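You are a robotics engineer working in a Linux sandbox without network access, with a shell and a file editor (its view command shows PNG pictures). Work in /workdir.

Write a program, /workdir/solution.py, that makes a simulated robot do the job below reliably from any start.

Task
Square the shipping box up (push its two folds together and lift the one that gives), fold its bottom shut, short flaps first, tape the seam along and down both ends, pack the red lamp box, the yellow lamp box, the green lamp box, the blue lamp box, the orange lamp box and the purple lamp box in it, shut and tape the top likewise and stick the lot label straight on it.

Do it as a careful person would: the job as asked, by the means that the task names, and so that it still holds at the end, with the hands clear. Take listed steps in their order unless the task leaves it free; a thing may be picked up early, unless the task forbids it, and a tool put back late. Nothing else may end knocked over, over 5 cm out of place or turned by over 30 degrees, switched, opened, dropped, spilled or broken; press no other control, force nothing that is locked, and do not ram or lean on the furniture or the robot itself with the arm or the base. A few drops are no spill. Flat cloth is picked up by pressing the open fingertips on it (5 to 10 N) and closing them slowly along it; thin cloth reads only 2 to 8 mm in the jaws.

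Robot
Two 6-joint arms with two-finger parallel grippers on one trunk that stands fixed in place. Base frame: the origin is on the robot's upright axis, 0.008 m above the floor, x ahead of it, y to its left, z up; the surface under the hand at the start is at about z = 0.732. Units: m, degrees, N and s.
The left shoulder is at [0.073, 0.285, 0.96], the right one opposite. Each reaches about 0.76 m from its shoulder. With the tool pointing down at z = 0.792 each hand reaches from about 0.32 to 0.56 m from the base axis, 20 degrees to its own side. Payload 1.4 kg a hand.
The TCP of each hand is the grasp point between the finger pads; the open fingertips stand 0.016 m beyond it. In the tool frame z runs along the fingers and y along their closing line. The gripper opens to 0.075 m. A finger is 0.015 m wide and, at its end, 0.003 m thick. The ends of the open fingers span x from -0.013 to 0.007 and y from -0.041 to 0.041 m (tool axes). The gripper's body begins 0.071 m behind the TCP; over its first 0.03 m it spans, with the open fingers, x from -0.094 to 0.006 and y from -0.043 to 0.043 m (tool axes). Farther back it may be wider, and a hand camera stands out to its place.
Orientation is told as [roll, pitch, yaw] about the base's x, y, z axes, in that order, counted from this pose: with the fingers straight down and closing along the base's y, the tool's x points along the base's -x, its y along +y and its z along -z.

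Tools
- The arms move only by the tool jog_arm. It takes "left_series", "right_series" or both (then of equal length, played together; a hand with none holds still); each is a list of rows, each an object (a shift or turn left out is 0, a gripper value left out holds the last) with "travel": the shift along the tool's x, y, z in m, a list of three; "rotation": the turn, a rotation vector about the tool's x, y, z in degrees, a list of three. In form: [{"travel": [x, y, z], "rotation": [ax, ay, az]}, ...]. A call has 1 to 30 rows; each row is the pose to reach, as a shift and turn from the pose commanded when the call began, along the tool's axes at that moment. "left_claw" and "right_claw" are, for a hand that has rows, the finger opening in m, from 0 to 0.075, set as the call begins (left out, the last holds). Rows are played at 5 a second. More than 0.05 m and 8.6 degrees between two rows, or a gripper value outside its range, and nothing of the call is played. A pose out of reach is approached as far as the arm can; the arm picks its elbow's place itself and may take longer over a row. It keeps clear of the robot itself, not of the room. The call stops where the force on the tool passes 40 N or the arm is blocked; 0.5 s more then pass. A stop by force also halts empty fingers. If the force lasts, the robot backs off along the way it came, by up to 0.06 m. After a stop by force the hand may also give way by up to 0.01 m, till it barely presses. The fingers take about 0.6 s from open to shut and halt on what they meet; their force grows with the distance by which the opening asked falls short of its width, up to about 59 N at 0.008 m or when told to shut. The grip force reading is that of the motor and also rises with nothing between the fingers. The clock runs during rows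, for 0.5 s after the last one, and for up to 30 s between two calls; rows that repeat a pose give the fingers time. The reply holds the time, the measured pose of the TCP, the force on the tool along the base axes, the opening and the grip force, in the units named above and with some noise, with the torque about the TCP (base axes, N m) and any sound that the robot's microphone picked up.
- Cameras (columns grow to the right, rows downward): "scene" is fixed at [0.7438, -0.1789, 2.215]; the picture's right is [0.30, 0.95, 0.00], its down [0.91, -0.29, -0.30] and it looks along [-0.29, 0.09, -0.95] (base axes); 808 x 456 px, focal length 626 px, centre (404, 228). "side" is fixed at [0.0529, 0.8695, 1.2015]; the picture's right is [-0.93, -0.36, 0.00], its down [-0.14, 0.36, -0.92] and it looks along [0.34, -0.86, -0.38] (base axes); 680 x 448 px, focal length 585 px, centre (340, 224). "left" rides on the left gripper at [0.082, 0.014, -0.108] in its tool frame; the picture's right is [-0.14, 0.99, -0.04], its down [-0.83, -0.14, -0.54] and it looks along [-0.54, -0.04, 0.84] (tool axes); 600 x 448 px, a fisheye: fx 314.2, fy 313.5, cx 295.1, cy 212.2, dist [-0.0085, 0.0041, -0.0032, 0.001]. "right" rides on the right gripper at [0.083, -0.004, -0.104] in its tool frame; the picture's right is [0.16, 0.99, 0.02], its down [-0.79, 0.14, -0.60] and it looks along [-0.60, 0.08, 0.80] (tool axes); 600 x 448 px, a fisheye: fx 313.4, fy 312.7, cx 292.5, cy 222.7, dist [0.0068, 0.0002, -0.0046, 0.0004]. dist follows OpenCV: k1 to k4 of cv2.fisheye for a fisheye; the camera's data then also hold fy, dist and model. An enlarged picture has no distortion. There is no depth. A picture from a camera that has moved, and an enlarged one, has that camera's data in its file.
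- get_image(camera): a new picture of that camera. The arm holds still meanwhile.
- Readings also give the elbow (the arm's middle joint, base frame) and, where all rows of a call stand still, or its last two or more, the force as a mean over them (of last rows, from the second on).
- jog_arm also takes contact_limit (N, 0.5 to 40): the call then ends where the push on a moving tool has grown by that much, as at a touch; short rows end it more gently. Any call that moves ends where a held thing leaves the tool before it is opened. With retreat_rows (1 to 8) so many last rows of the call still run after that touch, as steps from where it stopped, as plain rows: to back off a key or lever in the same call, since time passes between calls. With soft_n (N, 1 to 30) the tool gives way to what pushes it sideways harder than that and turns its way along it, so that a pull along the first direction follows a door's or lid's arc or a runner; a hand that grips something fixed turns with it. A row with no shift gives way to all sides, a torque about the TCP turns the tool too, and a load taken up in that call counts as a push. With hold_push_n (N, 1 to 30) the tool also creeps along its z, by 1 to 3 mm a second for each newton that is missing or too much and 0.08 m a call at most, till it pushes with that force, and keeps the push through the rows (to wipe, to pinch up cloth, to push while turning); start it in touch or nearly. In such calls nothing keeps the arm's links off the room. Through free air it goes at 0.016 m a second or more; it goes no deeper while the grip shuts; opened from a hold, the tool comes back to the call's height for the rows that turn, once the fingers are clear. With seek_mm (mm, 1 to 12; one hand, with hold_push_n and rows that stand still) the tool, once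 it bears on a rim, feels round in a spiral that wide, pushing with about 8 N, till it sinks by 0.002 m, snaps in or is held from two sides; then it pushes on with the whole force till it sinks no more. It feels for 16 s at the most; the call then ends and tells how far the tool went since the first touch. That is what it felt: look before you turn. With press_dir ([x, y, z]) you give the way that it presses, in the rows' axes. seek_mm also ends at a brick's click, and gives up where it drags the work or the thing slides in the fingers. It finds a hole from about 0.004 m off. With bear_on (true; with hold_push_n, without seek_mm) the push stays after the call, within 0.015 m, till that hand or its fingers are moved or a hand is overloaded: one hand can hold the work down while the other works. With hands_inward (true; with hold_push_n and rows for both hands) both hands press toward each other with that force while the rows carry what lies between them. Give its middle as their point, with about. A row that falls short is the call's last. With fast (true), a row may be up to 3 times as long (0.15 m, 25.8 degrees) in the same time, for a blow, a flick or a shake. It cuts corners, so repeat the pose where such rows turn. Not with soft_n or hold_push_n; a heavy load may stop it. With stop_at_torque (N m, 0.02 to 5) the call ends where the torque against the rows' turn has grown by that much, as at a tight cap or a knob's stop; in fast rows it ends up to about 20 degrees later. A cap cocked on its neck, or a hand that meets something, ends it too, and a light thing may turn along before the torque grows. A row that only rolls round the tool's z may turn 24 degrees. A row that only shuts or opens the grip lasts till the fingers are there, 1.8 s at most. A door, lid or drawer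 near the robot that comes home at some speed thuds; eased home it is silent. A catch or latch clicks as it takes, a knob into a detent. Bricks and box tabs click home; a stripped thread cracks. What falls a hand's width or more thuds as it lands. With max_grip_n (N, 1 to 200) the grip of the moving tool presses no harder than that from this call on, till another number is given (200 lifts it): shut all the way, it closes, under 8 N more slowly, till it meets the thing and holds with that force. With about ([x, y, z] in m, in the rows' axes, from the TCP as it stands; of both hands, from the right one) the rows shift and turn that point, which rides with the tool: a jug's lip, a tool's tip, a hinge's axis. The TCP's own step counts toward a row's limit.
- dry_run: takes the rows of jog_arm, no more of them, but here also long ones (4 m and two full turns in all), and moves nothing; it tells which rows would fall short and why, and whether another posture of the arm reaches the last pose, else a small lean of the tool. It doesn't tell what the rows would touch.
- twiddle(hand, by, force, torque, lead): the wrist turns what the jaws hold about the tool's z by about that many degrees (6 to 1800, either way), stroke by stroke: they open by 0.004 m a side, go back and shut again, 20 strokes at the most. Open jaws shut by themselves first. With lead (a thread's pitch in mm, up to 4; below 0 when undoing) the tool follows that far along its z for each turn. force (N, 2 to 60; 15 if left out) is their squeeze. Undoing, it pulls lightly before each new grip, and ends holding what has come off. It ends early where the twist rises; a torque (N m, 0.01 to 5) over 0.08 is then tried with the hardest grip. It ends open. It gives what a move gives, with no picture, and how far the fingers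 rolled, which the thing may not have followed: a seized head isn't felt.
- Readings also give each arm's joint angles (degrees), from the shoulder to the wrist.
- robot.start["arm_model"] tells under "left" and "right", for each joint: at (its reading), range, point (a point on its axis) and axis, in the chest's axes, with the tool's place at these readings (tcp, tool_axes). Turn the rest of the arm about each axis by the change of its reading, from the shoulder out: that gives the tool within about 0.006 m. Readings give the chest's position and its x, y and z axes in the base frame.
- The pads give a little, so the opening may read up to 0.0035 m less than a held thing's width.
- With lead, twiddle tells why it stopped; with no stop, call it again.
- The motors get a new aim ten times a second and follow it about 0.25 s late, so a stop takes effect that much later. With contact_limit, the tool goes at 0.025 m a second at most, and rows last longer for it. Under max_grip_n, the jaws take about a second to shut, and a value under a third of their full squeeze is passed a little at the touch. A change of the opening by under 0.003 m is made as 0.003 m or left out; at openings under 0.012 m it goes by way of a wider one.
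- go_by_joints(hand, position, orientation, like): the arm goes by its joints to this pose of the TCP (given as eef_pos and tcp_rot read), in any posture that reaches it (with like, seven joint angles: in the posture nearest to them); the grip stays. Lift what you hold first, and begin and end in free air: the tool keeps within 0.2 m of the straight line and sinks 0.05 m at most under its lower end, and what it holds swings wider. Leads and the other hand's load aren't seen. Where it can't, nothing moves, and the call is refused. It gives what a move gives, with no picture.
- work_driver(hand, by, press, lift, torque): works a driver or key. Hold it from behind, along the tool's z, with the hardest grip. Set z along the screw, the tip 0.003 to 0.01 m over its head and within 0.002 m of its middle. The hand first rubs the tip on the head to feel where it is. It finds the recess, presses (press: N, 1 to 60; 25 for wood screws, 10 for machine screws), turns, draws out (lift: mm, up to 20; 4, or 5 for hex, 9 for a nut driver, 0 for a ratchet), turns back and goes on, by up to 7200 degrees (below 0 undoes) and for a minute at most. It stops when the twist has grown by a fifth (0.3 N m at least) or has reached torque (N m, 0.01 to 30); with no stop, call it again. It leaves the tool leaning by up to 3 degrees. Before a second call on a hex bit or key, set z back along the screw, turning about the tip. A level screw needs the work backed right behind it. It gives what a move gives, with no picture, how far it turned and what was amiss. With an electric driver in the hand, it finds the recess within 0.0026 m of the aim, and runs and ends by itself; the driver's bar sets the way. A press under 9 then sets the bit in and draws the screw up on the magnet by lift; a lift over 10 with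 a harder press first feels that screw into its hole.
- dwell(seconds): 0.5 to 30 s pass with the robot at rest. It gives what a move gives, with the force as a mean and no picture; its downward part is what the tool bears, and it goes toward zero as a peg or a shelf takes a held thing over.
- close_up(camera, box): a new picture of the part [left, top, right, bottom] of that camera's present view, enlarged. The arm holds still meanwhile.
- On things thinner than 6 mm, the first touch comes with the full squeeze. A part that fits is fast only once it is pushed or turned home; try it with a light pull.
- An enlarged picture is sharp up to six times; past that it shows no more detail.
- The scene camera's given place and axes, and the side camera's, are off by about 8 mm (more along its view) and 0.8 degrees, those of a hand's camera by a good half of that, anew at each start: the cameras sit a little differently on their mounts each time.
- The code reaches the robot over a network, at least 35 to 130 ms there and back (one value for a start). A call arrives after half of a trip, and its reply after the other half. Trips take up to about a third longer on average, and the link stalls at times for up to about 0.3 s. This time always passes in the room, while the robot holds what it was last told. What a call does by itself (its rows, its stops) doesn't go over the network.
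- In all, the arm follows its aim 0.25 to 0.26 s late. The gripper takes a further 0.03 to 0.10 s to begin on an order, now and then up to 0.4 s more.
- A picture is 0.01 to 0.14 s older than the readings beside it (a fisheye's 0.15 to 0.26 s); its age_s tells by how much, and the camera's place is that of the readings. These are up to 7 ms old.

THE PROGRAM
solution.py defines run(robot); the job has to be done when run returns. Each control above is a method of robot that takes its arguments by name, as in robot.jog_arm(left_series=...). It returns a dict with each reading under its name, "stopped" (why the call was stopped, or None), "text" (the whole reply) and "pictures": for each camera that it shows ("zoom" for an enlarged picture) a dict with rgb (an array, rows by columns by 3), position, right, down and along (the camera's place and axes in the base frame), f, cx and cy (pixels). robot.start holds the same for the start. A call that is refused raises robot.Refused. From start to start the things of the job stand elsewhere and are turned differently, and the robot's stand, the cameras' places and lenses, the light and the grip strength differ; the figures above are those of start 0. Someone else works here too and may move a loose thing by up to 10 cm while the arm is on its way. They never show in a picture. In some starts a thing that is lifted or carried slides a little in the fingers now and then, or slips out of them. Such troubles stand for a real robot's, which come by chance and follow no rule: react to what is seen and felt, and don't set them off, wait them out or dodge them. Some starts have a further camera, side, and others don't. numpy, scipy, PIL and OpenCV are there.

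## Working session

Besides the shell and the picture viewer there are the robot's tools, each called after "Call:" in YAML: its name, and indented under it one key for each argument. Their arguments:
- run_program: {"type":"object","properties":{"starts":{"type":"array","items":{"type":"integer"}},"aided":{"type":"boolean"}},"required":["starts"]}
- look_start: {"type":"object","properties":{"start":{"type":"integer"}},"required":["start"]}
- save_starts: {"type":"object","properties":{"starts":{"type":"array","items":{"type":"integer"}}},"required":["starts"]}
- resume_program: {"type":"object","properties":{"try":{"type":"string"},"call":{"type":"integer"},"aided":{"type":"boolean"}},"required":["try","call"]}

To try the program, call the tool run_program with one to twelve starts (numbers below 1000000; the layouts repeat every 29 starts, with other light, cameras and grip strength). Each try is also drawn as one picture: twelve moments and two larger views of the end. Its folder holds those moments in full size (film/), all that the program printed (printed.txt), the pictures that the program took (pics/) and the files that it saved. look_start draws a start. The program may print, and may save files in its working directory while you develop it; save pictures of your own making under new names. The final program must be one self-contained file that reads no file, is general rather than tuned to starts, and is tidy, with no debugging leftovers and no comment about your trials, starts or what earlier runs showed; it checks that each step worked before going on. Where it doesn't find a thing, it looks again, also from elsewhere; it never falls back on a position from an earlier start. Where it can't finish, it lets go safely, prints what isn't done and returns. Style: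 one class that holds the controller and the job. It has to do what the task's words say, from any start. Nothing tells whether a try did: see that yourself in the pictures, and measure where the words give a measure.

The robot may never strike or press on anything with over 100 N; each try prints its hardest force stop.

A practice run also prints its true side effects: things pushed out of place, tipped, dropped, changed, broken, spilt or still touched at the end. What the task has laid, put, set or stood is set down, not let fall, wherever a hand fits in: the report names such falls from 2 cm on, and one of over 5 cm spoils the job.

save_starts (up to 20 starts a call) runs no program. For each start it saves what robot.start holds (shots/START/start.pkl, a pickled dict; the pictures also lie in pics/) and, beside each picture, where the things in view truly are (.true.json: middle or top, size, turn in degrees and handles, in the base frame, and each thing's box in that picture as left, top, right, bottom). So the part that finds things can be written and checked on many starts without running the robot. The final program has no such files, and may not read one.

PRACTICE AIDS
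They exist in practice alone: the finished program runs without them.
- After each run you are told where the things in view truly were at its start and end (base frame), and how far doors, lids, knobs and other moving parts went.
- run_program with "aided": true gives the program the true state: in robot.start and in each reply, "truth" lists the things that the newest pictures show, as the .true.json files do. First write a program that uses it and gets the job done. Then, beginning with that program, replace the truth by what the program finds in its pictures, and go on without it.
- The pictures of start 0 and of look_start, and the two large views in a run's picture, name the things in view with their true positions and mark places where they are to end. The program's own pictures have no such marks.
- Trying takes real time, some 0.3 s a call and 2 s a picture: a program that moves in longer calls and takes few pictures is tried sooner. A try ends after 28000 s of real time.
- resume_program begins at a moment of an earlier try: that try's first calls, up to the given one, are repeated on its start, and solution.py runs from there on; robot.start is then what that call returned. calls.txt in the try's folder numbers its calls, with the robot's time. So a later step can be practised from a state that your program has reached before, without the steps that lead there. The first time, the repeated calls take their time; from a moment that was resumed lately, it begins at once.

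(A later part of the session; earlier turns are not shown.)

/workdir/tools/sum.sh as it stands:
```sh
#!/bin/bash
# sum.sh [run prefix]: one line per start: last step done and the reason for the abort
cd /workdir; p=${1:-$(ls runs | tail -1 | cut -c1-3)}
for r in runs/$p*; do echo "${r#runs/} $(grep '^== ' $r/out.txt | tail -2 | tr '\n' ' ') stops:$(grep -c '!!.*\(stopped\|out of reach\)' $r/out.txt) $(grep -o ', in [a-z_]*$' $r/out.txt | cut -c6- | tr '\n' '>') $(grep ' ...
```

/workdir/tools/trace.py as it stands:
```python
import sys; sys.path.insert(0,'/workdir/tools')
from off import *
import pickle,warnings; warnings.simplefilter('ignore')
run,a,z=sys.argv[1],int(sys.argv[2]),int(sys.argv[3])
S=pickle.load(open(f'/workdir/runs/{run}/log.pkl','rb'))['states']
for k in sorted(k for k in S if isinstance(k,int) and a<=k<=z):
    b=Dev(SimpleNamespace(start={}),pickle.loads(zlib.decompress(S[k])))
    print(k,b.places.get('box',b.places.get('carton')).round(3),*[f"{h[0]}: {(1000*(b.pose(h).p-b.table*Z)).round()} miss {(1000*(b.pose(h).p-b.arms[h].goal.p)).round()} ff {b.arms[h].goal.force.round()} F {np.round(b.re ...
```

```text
truly, at the end (base frame, m): shipping box middle [0.52, 0.088, 0.803], turned -65.0 degrees; red lamp box middle [0.463, 0.13, 0.794], turned 24.0 degrees; shipping box inside top [0.451, 0.055, 0.753], turned -65.0 degrees; yellow lamp box middle [0.522, 0.015, 0.794], turned -155.0 degrees; green lamp box middle [0.492, 0.073, 0.79], turned -156.0 degrees; blue lamp box middle [0.406, 0.108, 0.794], turned 113.0 degrees; orange lamp box middle [0.463, -0.013, 0.794], turned -68.0 degrees; purple lamp box middle [0.432, 0.05, 0.79], turned 25.0 degrees; lot label middle [0.484, 0.072, 0.86], turned -154.0 degrees; shipping box left top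 flap middle [0.42, 0.121, 0.855], turned to 89.8 degrees (shut 90.0, open 0.0); shipping box left wall middle [0.403, 0.155, 0.803], turned to 88.9 degrees (shut 90.0, open 0.0)
truly, parts that move: shipping box back bottom flap turns from 90 (shut) to 0 (open) degrees: 0 at the start, -5.3 to 90.3 on the way, 90 at the end; shipping box front bottom flap turns from 90 (shut) to 0 (open) degrees: 0 at the start, -6.2 to 90.3 on the way, 90 at the end; shipping box left bottom flap turns from 90 (shut) to 0 (open) degrees: 0 at the start, 0 to 106.7 on the way, 89.7 at the end; shipping box right bottom flap turns from 90 (shut) to 0 (open) degrees: -0 at the start, -0 to 107.2 on the way, 89.7 at the end; shipping box back wall turns from 90 (shut) to 0 (open) degrees: 178 at the start, 45 to 178 on the way, 91.1 at the end; shipping box left wall turns from 90 (shut) to 0 (open) degrees: 2 at the start, 2 to 135 on the way, 88.9 at the end; shipping box right wall turns from 90 (shut) to 0 (open) degrees: 2 at the start, 2 to 135 on the way, 88.9 at the end; shipping box right top flap turns from 90 (shut) to 0 (open) degrees: -0 at the start, -0 to 96.5 on the way, 89.8 at the end

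start 221: the program ran to its end; ended at 1259 s after 587 calls; force stops 0; side effects: none; picture: runs/139_start221/film.png
truly, at the start (base frame, m): shipping box middle [0.55, 0.106, 0.75], turned -106.0 degrees; red lamp box middle [0.498, -0.291, 0.791], turned -108.0 degrees; shipping box inside top [0.502, 0.12, 0.827], turned -106.0 degrees; yellow lamp box middle [0.398, -0.292, 0.791], turned -76.0 degrees; green lamp box middle [0.352, -0.22, 0.791], turned -98.0 degrees; blue lamp box middle [0.435, -0.175, 0.791], turned -139.0 degrees; orange lamp box middle [0.328, -0.353, 0.791], turned 1.0 degrees; purple lamp box middle [0.334, -0.421, 0.791], turned -109.0 degrees; lot label middle [0.476, 0.53, 0.823], turned -75.0 degrees; shipping box back bottom flap middle [0.418, -0.012, 0.759], turned to 0.0 degrees (shut 90.0, open 0.0); shipping box right bottom flap middle [0.412, -0.047, 0.753], turned to -0.0 degrees (shut 90.0, open 0.0); shipping box front bottom flap middle [0.459, 0.132, 0.75], turned to 0.0 degrees (shut 90.0, open 0.0); shipping box left bottom flap middle [0.473, 0.165, 0.757], turned to 0.0 degrees (shut 90.0, open 0.0); shipping box back wall middle [0.508, -0.038, 0.759], turned to 178.0 degrees (shut 90.0, open 0.0); shipping box left wall middle [0.559, 0.14, 0.757], turned to 2.0 degrees (shut 90.0, open 0.0); packing tape roll middle [0.534, -0.518, 0.771], turned -16.0 degrees
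truly, at the end (base frame, m): shipping box middle [0.502, 0.11, 0.806], turned -65.0 degrees; red lamp box middle [0.448, 0.151, 0.798], turned -67.0 degrees; shipping box inside top [0.433, 0.077, 0.756], turned -65.0 degrees; yellow lamp box middle [0.506, 0.037, 0.798], turned 112.0 degrees; green lamp box middle [0.476, 0.095, 0.794], turned -66.0 degrees; blue lamp box middle [0.391, 0.127, 0.798], turned 22.0 degrees; orange lamp box middle [0.446, 0.01, 0.798], turned -157.0 degrees; purple lamp box middle [0.416, 0.073, 0.794], turned -66.0 degrees; lot label middle [0.465, 0.09, 0.863], turned -155.0 degrees; shipping box left top flap middle [0.402, 0.143, 0.858], turned to 89.9 degrees (shut 90.0, open 0.0); shipping box left wall middle [0.385, 0.177, 0.806], turned to 88.9 degrees (shut 90.0, open 0.0); shipping box back top flap middle [0.399, 0.058, 0.861], turned to 90.2 degrees (shut 90.0, open 0.0); shipping box left bottom flap middle [0.402, 0.143, 0.754], turned to 89.7 degrees (shut 90.0, open 0.0); shipping box front top flap middle [0.468, 0.093, 0.861], turned to 90.2 degrees (shut 90.0, open 0.0); label feeder middle [0.513, 0.539, 0.786], turned -75.0 degrees; shipping box back wall middle [0.364, 0.042, 0.806], turned to 91.1 degrees (shut 90.0, open 0.0)
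truly, parts that move: shipping box back bottom flap turns from 90 (shut) to 0 (open) degrees: 0 at the start, -5 to 90.3 on the way, 90 at the end; shipping box right bottom flap turns from 90 (shut) to 0 (open) degrees: -0 at the start, -0 to 107.5 on the way, 89.8 at the end; shipping box front bottom flap turns from 90 (shut) to 0 (open) degrees: 0 at the start, -5.6 to 90.3 on the way, 90 at the end; shipping box left bottom flap turns from 90 (shut) to 0 (open) degrees: 0 at the start, 0 to 108.6 on the way, 89.7 at the end; shipping box back wall turns from 90 (shut) to 0 (open) degrees: 178 at the start, 45 to 178 on the way, 91.1 at the end; shipping box left wall turns from 90 (shut) to 0 (open) degrees: 2 at the start, 2 to 135 on the way, 88.9 at the end; shipping box left top flap turns from 90 (shut) to 0 (open) degrees: 0 at the start, 0 to 98.4 on the way, 89.9 at the end; shipping box front top flap turns from 90 (shut) to 0 (open) degrees: 0 at the start, -1.8 to 90.3 on the way, 90.2 at the end

start 222: the program ran to its end; ended at 1128 s after 527 calls; force stops 0; side effects: none; picture: runs/139_start222/film.png
truly, at the start (base frame, m): red lamp box middle [0.445, -0.462, 0.786], turned 54.0 degrees; shipping box inside top [0.462, -0.004, 0.823], turned -84.0 degrees; yellow lamp box middle [0.437, -0.373, 0.786], turned 71.0 degrees; green lamp box middle [0.312, -0.394, 0.786], turned 83.0 degrees; blue lamp box middle [0.448, -0.301, 0.786], turned -23.0 degrees; orange lamp box middle [0.346, -0.309, 0.786], turned 55.0 degrees; purple lamp box middle [0.622, -0.303, 0.786], turned -88.0 degrees; lot label middle [0.392, 0.461, 0.819], turned -93.0 degrees; shipping box left bottom flap middle [0.418, 0.027, 0.753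], turned to 0.0 degrees (shut 90.0, open 0.0); shipping box front bottom flap middle [0.418, -0.009, 0.746], turned to 0.0 degrees (shut 90.0, open 0.0); shipping box back bottom flap middle [0.434, -0.158, 0.755], turned to 0.0 degrees (shut 90.0, open 0.0); shipping box right bottom flap middle [0.442, -0.192, 0.749], turned to -0.0 degrees (shut 90.0, open 0.0); shipping box left wall middle [0.508, 0.036, 0.753], turned to 2.0 degrees (shut 90.0, open 0.0); shipping box back wall middle [0.528, -0.148, 0.755], turned to 178.0 degrees (shut 90.0, open 0.0); shipping box left top flap middle [0.597, 0.046, 0.753], turned to 0.0 degrees (shut 90.0, open 0.0); shipping box front top flap middle [0.605, 0.012, 0.746], turned to 0.0 degrees (shut 90.0, open 0.0)
truly, at the end (base frame, m): shipping box middle [0.514, 0.04, 0.802], turned -62.0 degrees; red lamp box middle [0.46, 0.077, 0.793], turned 24.0 degrees; shipping box inside top [0.447, 0.003, 0.752], turned -62.0 degrees; yellow lamp box middle [0.524, -0.039, 0.793], turned -64.0 degrees; green lamp box middle [0.493, 0.023, 0.79], turned 118.0 degrees; blue lamp box middle [0.405, 0.053, 0.793], turned -154.0 degrees; orange lamp box middle [0.467, -0.065, 0.793], turned -154.0 degrees; purple lamp box middle [0.434, -0.004, 0.79], turned -153.0 degrees; lot label middle [0.482, 0.018, 0.859], turned -152.0 degrees; label feeder middle [0.43, 0.459, 0.782], turned -93.0 degrees; shipping box back top flap middle [0.414, -0.018, 0.857], turned to 90.1 degrees (shut 90.0, open 0.0); shipping box right top flap middle [0.482, -0.063, 0.854], turned to 89.8 degrees (shut 90.0, open 0.0); shipping box back wall middle [0.38, -0.036, 0.802], turned to 91.3 degrees (shut 90.0, open 0.0); shipping box right wall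 middle [0.5, -0.097, 0.802], turned to 88.7 degrees (shut 90.0, open 0.0); shipping box left wall middle [0.394, 0.101, 0.802], turned to 88.7 degrees (shut 90.0, open 0.0); shipping box left top flap middle [0.413, 0.067, 0.854], turned to 89.8 degrees (shut 90.0, open 0.0)
truly, parts that move: shipping box left bottom flap turns from 90 (shut) to 0 (open) degrees: 0 at the start, 0 to 108.4 on the way, 89.7 at the end; shipping box front bottom flap turns from 90 (shut) to 0 (open) degrees: 0 at the start, -4.1 to 90.3 on the way, 90 at the end; shipping box back bottom flap turns from 90 (shut) to 0 (open) degrees: 0 at the start, -5.5 to 90.3 on the way, 90 at the end; shipping box right bottom flap turns from 90 (shut) to 0 (open) degrees: -0 at the start, -0 to 107.9 on the way, 89.7 at the end; shipping box left wall turns from 90 (shut) to 0 (open) degrees: 2 at the start, 2 to 135 on the way, 88.7 at the end; shipping box back wall turns from 90 (shut) to 0 (open) degrees: 178 at the start, 45 to 178 on the way, 91.3 at the end; shipping box left top flap turns from 90 (shut) to 0 (open) degrees: 0 at the start, 0 to 97.6 on the way, 89.8 at the end; shipping box front top flap turns from 90 (shut) to 0 (open) degrees: 0 at the start, -1.4 to 90.3 on the way, 90.1 at the end
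```

```bash
cd /workdir && bash tools/sum.sh 139; grep 'AGAIN\|nudge 0\.\|repark\|stopped\|tilt' runs/139*/out.txt | cut -c1-200; for s in 197 213 217; do echo == $s; tail -25 runs/139_start$s/out.txt | cut -c1-220; done
```

```text
139_start197 == [270] t=601.6 s8 == [289] t=626.5 end  stops:0 main>see_through>pack>take_lamp>insist> RuntimeError: the hand gets no hold of the red lamp box
139_start203 == [555] t=1140.6 s19 == [555] t=1140.6 end  stops:0  
139_start213 == [150] t=301.2 s4 == [177] t=356.5 end  stops:0 shut_flaps>insist>in_place>slide_box>clasp_box>approach> RuntimeError: the box doesn't stay in its place
139_start214 == [560] t=1189.2 s19 == [560] t=1189.2 end  stops:0  
139_start215 == [516] t=1074.7 s19 == [516] t=1074.7 end  stops:0  
139_start216 == [552] t=1176.8 s19 == [552] t=1176.8 end  stops:0  
139_start217 == [170] t=370.3 s5 == [221] t=456.4 end  stops:0 tape_right_end>insist>bring_gun>lay_gun_ready>shift_gun>insist> RuntimeError: the hand gets no hold of the tape gun
139_start218 == [554] t=1195.1 s19 == [554] t=1195.1 end  stops:0  
139_start219 == [567] t=1248.8 s19 == [567] t=1248.8 end  stops:0  
139_start220 == [553] t=1191.1 s19 == [553] t=1191.1 end  stops:0  
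139_start221 == [587] t=1258.3 s19 == [587] t=1258.3 end  stops:0  
139_start222 == [527] t=1128.0 s19 == [527] t=1128.0 end  stops:0  
runs/139_start197/out.txt:   AGAIN: the hand gets no hold of the red lamp box
runs/139_start197/out.txt:   AGAIN: the hand gets no hold of the red lamp box
runs/139_start197/out.txt:   AGAIN: the hand gets no hold of the red lamp box
runs/139_start203/out.txt:   repark -9.601180004545444 0.9947907447803797 0.8100257172769909
runs/139_start203/out.txt:   repark 0.6118137816489713 1.0 1.0
runs/139_start213/out.txt:   AGAIN: the right flap doesn't fold
runs/139_start214/out.txt:   tilt 15 0.0034
runs/139_start217/out.txt:   repark -12.53881100098476 -5.924693009059591 -6.512683494320621
runs/139_start217/out.txt:   tilt 15 0.0398
runs/139_start217/out.txt:   AGAIN: the tape gun doesn't stay seated in the fingers
runs/139_start217/out.txt:   repark -6.972271472152672 -6.200493918002504 1.0
runs/139_start217/out.txt:   tilt 15 0.0612
runs/139_start217/out.txt:   AGAIN: the hand gets no hold of the tape gun
runs/139_start217/out.txt:   tilt 15 0.0607
runs/139_start217/out.txt:   AGAIN: the hand gets no hold of the tape gun
runs/139_start217/out.txt:   tilt 15 0.0601
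runs/139_start217/out.txt:   AGAIN: the hand gets no hold of the tape gun
runs/139_start218/out.txt:   AGAIN: the carton doesn't open
runs/139_start220/out.txt:   repark -11.855931502826092 1.0 1.0
runs/139_start220/out.txt:   tilt -8 0.0046
runs/139_start221/out.txt:   AGAIN: the tape doesn't go on in one piece
== 197

== [270] t=601.6 s8
   done: bring it to the lamp boxes cpu 3
   AGAIN: the hand gets no hold of the red lamp box
   AGAIN: the hand gets no hold of the red lamp box
   AGAIN: the hand gets no hold of the red lamp box
ABORT ^
  File "solution.py", line 2308, in main
    t=time.process_time(); s.see_through(step); s.done=i+1; s.mark(f's{i+1}'); P('   done:',what,'cpu',round(time.process_time()-t))
                           ~~~~~~~~~~~~~^^^^^^
  File "solution.py", line 2184, in see_through
    return step()
  File "solution.py", line 2058, in pack
    hold = self.take_lamp(name)
  File "solution.py", line 1973, in take_lamp
    return self.insist(partial(self.take, name, "right", partial(self.best_lamp_hold, name), side, 0.016, 12),
           ~~~~~~~~~~~^^^^^^^^^^^^^^^^^^^^^^^^^^^^^^^^^^^^^^^^^^^^^^^^^^^^^^^^^^^^^^^^^^^^^^^^^^^^^^^^^^^^^^^^
                       f"the hand gets no hold of the {title(name)}")
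                       ^^^^^^^^^^^^^^^^^^^^^^^^^^^^^^^^^^^^^^^^^^^^^^
  File "solution.py", line 406, in insist
    raise RuntimeError(trouble)
RuntimeError: the hand gets no hold of the red lamp box


== [289] t=626.5 end
== 213
   box [  0.442   0.411 -62.149  87.682   0.     56.      1.382   0.   ] 0.5
[175] reach (travel) -2.2 left [-50.  62.  51.  89.  50. -30.]
[176] reach (travel) -57.1 right [43. 83. 13. 47. 61. 58.]
   box [  0.447   0.386 -67.122  88.91    0.     56.      0.289   0.489] 0.51
ABORT n see_through
    return step()
  File "solution.py", line 1643, in shut_flaps
    self.insist(partial(in_place, self.crease_short_flap, "left"), "the right flap doesn't fold")
    ~~~~~~~~~~~^^^^^^^^^^^^^^^^^^^^^^^^^^^^^^^^^^^^^^^^^^^^^^^^^^^^^^^^^^^^^^^^^^^^^^^^^^^^^^^^^^
  File "solution.py", line 402, in insist
    result = attempt()
  File "solution.py", line 1639, in in_place
    self.slide_box(place)
    ~~~~~~~~~~~~~~^^^^^^^
  File "solution.py", line 1931, in slide_box
    way = np.linspace(self.clasp_box(0, 0.085, 7), end, 4)
                      ~~~~~~~~~~~~~~^^^^^^^^^^^^^
  File "solution.py", line 1914, in clasp_box
    place = self.approach("box", lambda place: self.end_aims(place, across, up + 0.02, out=0.03))
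  File "solution.py", line 1076, in approach
    raise RuntimeError(f"the {title(name)} doesn't stay in its place")
RuntimeError: the box doesn't stay in its place


== [177] t=356.5 end
== 217
[216] reach (travel) -30.1 left [-6. 82. 14. 85. 58. 93.]
[219] reach -19.4 left [-6. 82. 14. 79. 58. 96.]
   tilt 15 0.0601
[221] reach -30.4 left [-6. 82. 14. 86. 58. 93.]
   AGAIN: the hand gets no hold of the tape gun
ABORT  "solution.py", line 1828, in tape_right_end
    self.insist(partial(self.bring_gun, hold), "the tape gun doesn't stay seated in the fingers", 5)
    ~~~~~~~~~~~^^^^^^^^^^^^^^^^^^^^^^^^^^^^^^^^^^^^^^^^^^^^^^^^^^^^^^^^^^^^^^^^^^^^^^^^^^^^^^^^^^^^^
  File "solution.py", line 402, in insist
    result = attempt()
  File "solution.py", line 1811, in bring_gun
    self.lay_gun_ready(hold)
    ~~~~~~~~~~~~~~~~~~^^^^^^
  File "solution.py", line 1321, in lay_gun_ready
    self.shift_gun(place)
    ~~~~~~~~~~~~~~^^^^^^^
  File "solution.py", line 1280, in shift_gun
    self.insist(lambda: self.take_gun(self.shifting(place)[0]), "the hand gets no hold of the tape gun")
    ~~~~~~~~~~~^^^^^^^^^^^^^^^^^^^^^^^^^^^^^^^^^^^^^^^^^^^^^^^^^^^^^^^^^^^^^^^^^^^^^^^^^^^^^^^^^^^^^^^^^
  File "solution.py", line 406, in insist
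    raise RuntimeError(trouble)
RuntimeError: the hand gets no hold of the tape gun


== [221] t=456.4 end
```

```bash
cd /workdir && ./py tools/trace.py 139_start197 268 289 | cut -c1-200; echo; grep -n "" runs/139_start213/out.txt | sed -n 1,80p | cut -c1-200
```

```text
268 [  0.433  -0.012 -62.493  90.   ] l: [215. 393. 316.] miss [ 1. -0. -0.] ff [0. 0. 0.] F [ 1. -1.  0.] r: [ 503. -145.  106.] miss [-1.  1.  1.] ff [ 0. -0.  0.] F [-1. -1. -0.]
269 [  0.433  -0.012 -62.493  90.   ] l: [215. 393. 316.] miss [ 1.  0. -0.] ff [0. 0. 0.] F [-0.  0. -0.] r: [ 203. -439.  278.] miss [ 3. -0.  1.] ff [0. 0. 0.] F [ 2. -0.  1.]
270 [  0.434  -0.01  -62.626  92.311] l: [215. 393. 316.] miss [ 1.  0. -0.] ff [0. 0. 0.] F [-0.  0. -0.] r: [ 203. -439.  278.] miss [ 3. -0.  1.] ff [0. 0. 0.] F [ 2. -0.  1.]
271 [  0.434  -0.01  -62.626  92.311] l: [215. 393. 316.] miss [ 1.  0. -0.] ff [0. 0. 0.] F [-0.  0. -0.] r: [ 203. -439.  278.] miss [ 3. -0.  1.] ff [0. 0. 0.] F [ 2. -0.  1.]
272 [  0.434  -0.01  -62.626  92.311] l: [215. 393. 316.] miss [ 1.  0. -0.] ff [0. 0. 0.] F [ 1. -0.  1.] r: [ 733. -130.  147.] miss [-0.  1.  2.] ff [0. 0. 0.] F [8. 3. 0.]
274 [  0.434  -0.01  -62.626  92.311] l: [215. 393. 316.] miss [ 1.  0. -0.] ff [0. 0. 0.] F [ 0. -1. -0.] r: [ 733. -131.  146.] miss [0. 0. 1.] ff [0. 0. 0.] F [ 0.  0. -0.]
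275 [  0.434  -0.01  -62.626  92.311] l: [215. 393. 316.] miss [ 1.  0. -0.] ff [0. 0. 0.] F [ 0. -0. -1.] r: [ 732. -132.   77.] miss [ 3.  1. 11.] ff [0. 0. 0.] F [ 5.  2. -0.]
276 [  0.434  -0.01  -62.626  92.311] l: [215. 393. 316.] miss [ 1.  0. -0.] ff [0. 0. 0.] F [ 1. -1.  0.] r: [ 733. -129.   78.] miss [ 4.  4. 21.] ff [0. 0. 0.] F [-6. -3.  2.]
277 [  0.434  -0.01  -62.626  92.311] l: [215. 393. 316.] miss [ 1.  0. -0.] ff [0. 0. 0.] F [ 1. -2.  0.] r: [ 729. -132.  137.] miss [-1.  0. -9.] ff [0. 0. 0.] F [-0.  0. -1.]
278 [  0.434  -0.01  -62.626  92.311] l: [215. 393. 316.] miss [ 1.  0. -0.] ff [0. 0. 0.] F [1. 0. 0.] r: [ 729. -133.  136.] miss [-1.  0. -9.] ff [0. 0. 0.] F [-0. -1. -1.]
280 [  0.434  -0.01  -62.626  92.311] l: [215. 393. 316.] miss [ 1.  0. -0.] ff [0. 0. 0.] F [ 0. -1.  0.] r: [ 729. -133.  136.] miss [-1.  0. -9.] ff [0. 0. 0.] F [-1. -0. -1.]
281 [  0.434  -0.01  -62.626  92.311] l: [215. 393. 316.] miss [ 1.  0. -0.] ff [0. 0. 0.] F [ 0. -1. -1.] r: [ 734. -132.   75.] miss [2. 2. 9.] ff [0. 0. 0.] F [-6. -2.  2.]
282 [  0.434  -0.01  -62.626  92.311] l: [215. 393. 316.] miss [ 1.  0. -0.] ff [0. 0. 0.] F [-0. -0.  0.] r: [ 737. -131.   79.] miss [ 5.  3. 19.] ff [0. 0. 0.] F [7. 3. 1.]
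283 [  0.434  -0.01  -62.626  92.311] l: [215. 393. 316.] miss [ 1.  0. -0.] ff [0. 0. 0.] F [ 1. -1. -0.] r: [ 731. -132.  137.] miss [-1.  2. -8.] ff [0. 0. 0.] F [ 8.  3. -1.]
284 [  0.434  -0.01  -62.626  92.311] l: [215. 393. 316.] miss [ 1.  0. -0.] ff [0. 0. 0.] F [-1. -1.  1.] r: [ 731. -132.  138.] miss [-1.  2. -8.] ff [0. 0. 0.] F [1. 0. 0.]
286 [  0.434  -0.01  -62.626  92.311] l: [215. 393. 316.] miss [ 1.  0. -0.] ff [0. 0. 0.] F [ 1. -0.  0.] r: [ 731. -132.  138.] miss [-1.  2. -8.] ff [0. 0. 0.] F [2. 0. 0.]
287 [  0.434  -0.01  -62.626  92.311] l: [215. 393. 316.] miss [ 1.  0. -0.] ff [0. 0. 0.] F [0. 0. 0.] r: [ 732. -132.   75.] miss [ 2.  2. 10.] ff [0. 0. 0.] F [-4. -2.  2.]
288 [  0.434  -0.01  -62.626  92.311] l: [215. 393. 316.] miss [ 1.  0. -0.] ff [0. 0. 0.] F [ 0. -0. -0.] r: [ 734. -133.   76.] miss [ 4.  1. 18.] ff [0. 0. 0.] F [-9. -3.  2.]
289 [  0.434  -0.01  -62.626  92.311] l: [215. 393. 316.] miss [ 1.  0. -0.] ff [0. 0. 0.] F [ 1.  0. -0.] r: [ 728. -133.  137.] miss [-2.  1. -9.] ff [0. 0. 0.] F [-5. -2. -1.]

1:
2:== [75] t=109.6 s1
3:   done: find the things cpu 15
4:[89] reach (travel) -33.9 left [-19.  63.  13. 107.  79. -92.]
5:   seat [-0.0026  0.0003 -0.      0.0542  0.4154 -0.1239] 0.75
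6:   miss 0.007055566209747899
7:
8:== [95] t=149.4 s2
9:   done: lay the tape gun ready cpu 12
10:   squaring place [  0.3916   0.1608 -80.7831] 1.960277182483207
11:[104] reach (travel) -3.7 right [ 8. 29. 59. 90. 91. 61.]
12:   miss 0.003404436277727796
13:   squaring place [  0.3966   0.1073 -89.1555] 2.634741741014237
14:fold -0.0013
15:17 0.0155
16:[  0.399    0.1092 -90.1211] [  0.4      0.091  -92.1588  93.5232]
17:  [138] squared T: [0.403, 0.095, 0.734] -93.0 0 in [0.353, 0.097, 0.811] th [91.7, 91.7] bb=0 lb=0 rb=0
18:
19:== [138] t=262.6 s3
20:   done: square the box up cpu 24
21:[139] reach (travel) -27.5 left [-30.  -2.  48. 114.  90.  -0.]
22:  [143] carried T: [0.32, 0.032, 0.879] -74.0 64 in [0.366, 0.044, 0.957] th [89.7, 90.3] bb=-1 fb=0 lb=0 rb=0
23:  [145] set T: [0.319, 0.033, 0.856] -74.0 64 in [0.365, 0.044, 0.934] th [89.7, 90.3] bb=-1 fb=0 lb=0 rb=0
24:[  0.4378   0.0681 -73.313   90.    ]
25:   box [  0.434   0.067 -73.61   89.681  -0.459   2.76    0.253  -0.342] 0.99
26:
27:== [150] t=301.2 s4
28:   done: stand it on its head cpu 13
29:   box [  0.434   0.067 -73.47   89.912  -0.358   2.298   0.218  -0.638] 0.98
30:   box [  0.432   0.072 -73.591  88.399   0.505  56.113  -0.563  -0.665] 0.98
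31:   miss left [20.  3. 21.]
32:  [154] (0, 56, 0, 0) T: [0.36, 0.057, 0.864] -73.0 90 in [0.433, 0.078, 0.914] th [87.2, 92.8] bb=0 fb=0 lb=0 rb=65 rt=0
33:   box [  0.41    0.126 -75.05   87.478   0.952  56.      0.013  -0.118] 1.0
34:   miss left [-2. -5.  1.]
35:  [156] (0, 56, 0, 0) T: [0.338, 0.112, 0.864] -75.0 90 in [0.412, 0.132, 0.914] th [87.1, 92.9] bb=0 bt=1 fb=0 rb=38 rt=0
36:   AGAIN: the right flap doesn't fold
37:   box [  0.364   0.22  -95.222  87.657   0.915  55.961   0.039   0.   ] 0.75
38:[161] reach (travel) -33.8 left [-29.  40.  39. 120.  49. -24.]
39:   box [  0.419   0.292 -79.533  87.68   -0.612  55.86    0.      0.   ] 0.58
40:[164] reach (travel) -21.7 left [-37.  45.  46. 108.  49. -25.]
41:   box [  0.428   0.374 -76.715  88.025   1.596  56.     -0.474  -3.104] 0.56
42:[167] reach (travel) -8.3 left [-45.  67.  43.  95.  51. -33.]
43:[168] reach (travel) -13.1 right [44. 83. 13. 44. 66. 65.]
44:   box [  0.453   0.385 -70.211  89.439   2.86   56.     -0.224   0.   ] 0.49
45:   box [  0.453   0.385 -69.874  89.678   3.588  56.     -0.521   0.   ] 0.48
46:   box [  0.442   0.411 -62.149  87.682   0.     56.      1.382   0.   ] 0.5
47:[175] reach (travel) -2.2 left [-50.  62.  51.  89.  50. -30.]
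48:[176] reach (travel) -57.1 right [43. 83. 13. 47. 61. 58.]
49:   box [  0.447   0.386 -67.122  88.91    0.     56.      0.289   0.489] 0.51
50:ABORT n see_through
51:    return step()
52:  File "solution.py", line 1643, in shut_flaps
53:    self.insist(partial(in_place, self.crease_short_flap, "left"), "the right flap doesn't fold")
54:    ~~~~~~~~~~~^^^^^^^^^^^^^^^^^^^^^^^^^^^^^^^^^^^^^^^^^^^^^^^^^^^^^^^^^^^^^^^^^^^^^^^^^^^^^^^^^^
55:  File "solution.py", line 402, in insist
56:    result = attempt()
57:  File "solution.py", line 1639, in in_place
58:    self.slide_box(place)
59:    ~~~~~~~~~~~~~~^^^^^^^
60:  File "solution.py", line 1931, in slide_box
61:    way = np.linspace(self.clasp_box(0, 0.085, 7), end, 4)
62:                      ~~~~~~~~~~~~~~^^^^^^^^^^^^^
63:  File "solution.py", line 1914, in clasp_box
64:    place = self.approach("box", lambda place: self.end_aims(place, across, up + 0.02, out=0.03))
65:  File "solution.py", line 1076, in approach
66:    raise RuntimeError(f"the {title(name)} doesn't stay in its place")
67:RuntimeError: the box doesn't stay in its place
68:
69:
70:== [177] t=356.5 end
```

```bash
cd /workdir && cat src/75_pack.py
```

```text
    # ------------------------------------------------------------------ packing

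    @staticmethod
    def lamp_holds(height, leans):
        """Poses of the hand on the upper end of a lamp box, in its frame. Those for a long reach are less deep."""
        return [aim((0.078 - height / 2 - 0.012 * np.hypot(*R[:2, 2])) * Z + (TIP - 0.012 * (abs(lean) > 55)) * R[:, 2], R)
                for lean in leans for R in (spin(yaw * Z) @ spin(lean * Y) @ DOWN for yaw in range(0, 360, 90))]

    def lamp_ease(self, name, place, hold, ignore=()):
        return self.ease("right", [self.grasp(name, place, hold, up) for up in (0, 0.08)], (name, *ignore), place[3] + 0.016)

    def best_lamp_hold(self, name, ignore=()):
        """An upright hold if one can be had; of equal ones, that which is nearest to the hand's pose."""
        def score(hold):
            turn = np.linalg.norm(unspin(self.grasp(name, place, hold).R @ self.pose("right").R.T))
            return self.lamp_ease(name, place, hold, ignore) + 0.45 * (hold.R[2, 2] < -0.99) - 0.3 * hold.R[2, 2] - turn / 2000

        place = self.places[name]
        leans = (45, -45, 55, -55) if place[5] else (0, 15, -15, 30, -30, 45, -45, -56, -66)
        return max(self.lamp_holds(place[4], leans), key=score)

    def take_lamp(self, name):
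        side = self.places[name][3]
        return self.insist(partial(self.take, name, "right", partial(self.best_lamp_hold, name), side, 0.016, 12),
                           f"the hand gets no hold of the {title(name)}")

    def set_lamp_down(self, name, hold, rightward=0):
        """Stands the held lamp box where it can be taken upright: near its last place, or so far to the right of that."""
        def place_of(numbers):
            return vec(*numbers, *last[3:5], 0)

        def score(numbers):
            place = place_of(numbers)
            free = min(1, self.on_map(self.inland, place) / 0.02 - 2.5, self.gap(wire([self.lamp_block(place)]), ["table"]) / 0.03)
            if free < 0.5:
                return free - 9
            upright = max(self.lamp_ease(name, place, other) for other in self.lamp_holds(place[4], [0]))
            return free + min(upright, self.lamp_ease(name, place, hold)) - np.linalg.norm((place - last)[:2] + (0, rightward))

        last = self.places[name]
        bounds = [(0.3, 0.56), (-0.55, -0.1 - rightward), (-180, 180)]
        self.set_down("right", place_of(self.choose(score, bounds, 7, 16)), last[3] + 0.016)

    def set_aside(self, name):
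        self.set_lamp_down(name, self.take_lamp(name), 0.15)
        self.stand_back("right")

    def clear_way_to(self, name):
        """Sets aside the lamp boxes that keep the hand from this one."""
        place = self.locate(name, "right")
        if self.lamp_ease(name, place, self.best_lamp_hold(name)) < 0.4:
            goal = self.grasp(name, place, self.best_lamp_hold(name, HUES))
            hand = self.balls("right", self.posture("right", goal)[0], place[3] + 0.016)
            for other in sorted(HUES.keys() & self.obstacles.keys() - {name}, key=lambda other: self.places[other][0]):
                if block_gap(hand, self.obstacles[other][0]) < 0.012:
                    self.set_aside(other)

    @staticmethod
    def way_in(slot, hold, height):
        """Aims that lower a lamp box into its slot. In the far row it leans, which leaves the fingers room."""
        along, across = slot
        far, camera = across > 0, 180 * (along < 0)
        steps = [(0.035, 0.21, 20), (0.03, 0.15, 13), (0.025, 0.1, 8), (0.035, 0.03, 8), (across, 0.004, 8)] if far else \
                [(across + 0.01, 0.21, 20), (across + 0.005, 0.15, 13), (across, 0.1, 4), (across, 0.03, 0), (across, 0.001, 0)]
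        turn, floor = spin(90 * round((camera - heading(hold.R[:, 0])) / 90) * Z), BOARD * (1 + bool(along)) - ON_BOTTOM
        return [aim(vec(along, a, floor + up) + spin(lean * X) @ turn @ (hold.p + height / 2 * Z), spin(lean * X) @ turn @ hold.R)
                for a, up, lean in steps]

    def packing_place(self):
        """Where the right hand reaches all the slots, with room round the lamp boxes."""
        def score(numbers):
            place = vec(*numbers, 90)
            way = [np.c_[walls[:, :3] @ spin(yaw * Z).T + (x, y, 0), walls[:, 3]]
                   for x, y, yaw, _ in np.linspace(self.places["box"], place, 7)[1:]]
            free = min(1, self.gap(way[-1], ("box", "table")) / 0.07, self.on_map(self.inland, place) / 0.02 - 4.5,
                       self.gap(np.vstack(way), ("box", "table", "spot")) / 0.003 - 4)
            room = min(self.room("right", self.on_box(goal, place)) for goal in aims)
            sliding = self.ease_of_both([self.end_aims(place, 0.015, 0.09, out=out) for out in (0, 0.035)], ["box"])
            return 2 * free + min(1, room / 8) + sliding - np.abs(place - self.places["box"]) @ (1, 1, 0.002, 0)

        hold, walls = self.lamp_holds(LAMP_HEIGHT, [0])[0], wire(self.standing_box(vec(0, 0, 0, 90))[::3])
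        aims = [goal for slot in SLOTS for goal in self.way_in(slot, hold, LAMP_HEIGHT)[:3]]
        return vec(*self.choose(score, [(0.37, 0.5), (-0.14, 0.08), (-75, -42)], 10, 8), 90)

    def bring_box_to_lamps(self):
        """Slides the box to where it can be packed. Lamp boxes that stand too close to there are first set aside."""
        for spare in (3, 2, 1, 0):
            self.things_moved()
            place = self.packing_place()
            gap, name = min((block_gap(wire(self.standing_box(place)), self.obstacles[name][0]), name) for name in HUES)
            if gap > 0.03 or not spare:
                break
            self.set_aside(name)
        self.slide_box(place)

    def lower_into_box(self, way):
        """Lowers the held lamp box along its way in. It tells whether it got past its neighbours."""
        self.follow_box()
        self.work({"right": way[:3]}, 0.02)
        self.work({"right": way[3:4]}, 0.012)
        free = self.above_aim("right") < 0.014
        self.work({"right": way[4:] if free else way[2::-1]}, 0.012)
        return free

    def pack(self, name, slot):
        """Stands a lamp box in its slot. One that can't be taken upright is first brought to where it can."""
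        self.clear_way_to(name)
        for _ in range(3):
            hold = self.take_lamp(name)
            if hold.R[2, 2] < -0.99:
                break
            self.set_lamp_down(name, hold)
        self.expect(self.arms["right"].load, f"the right hand gets no upright hold of the {title(name)}")
        side, height = self.places[name][3:5]
        way = self.way_in(slot, hold, height)
        self.travel("right", self.on_box(way[0]))
        self.insist(partial(self.lower_into_box, way), f"the {title(name)} doesn't go in")
        self.release("right", side + 0.01)
        self.work({"right": [shifted(way[-1], 0.03 * Z), way[2], shifted(way[1], 0.02 * Z)]}, 0.02)
```

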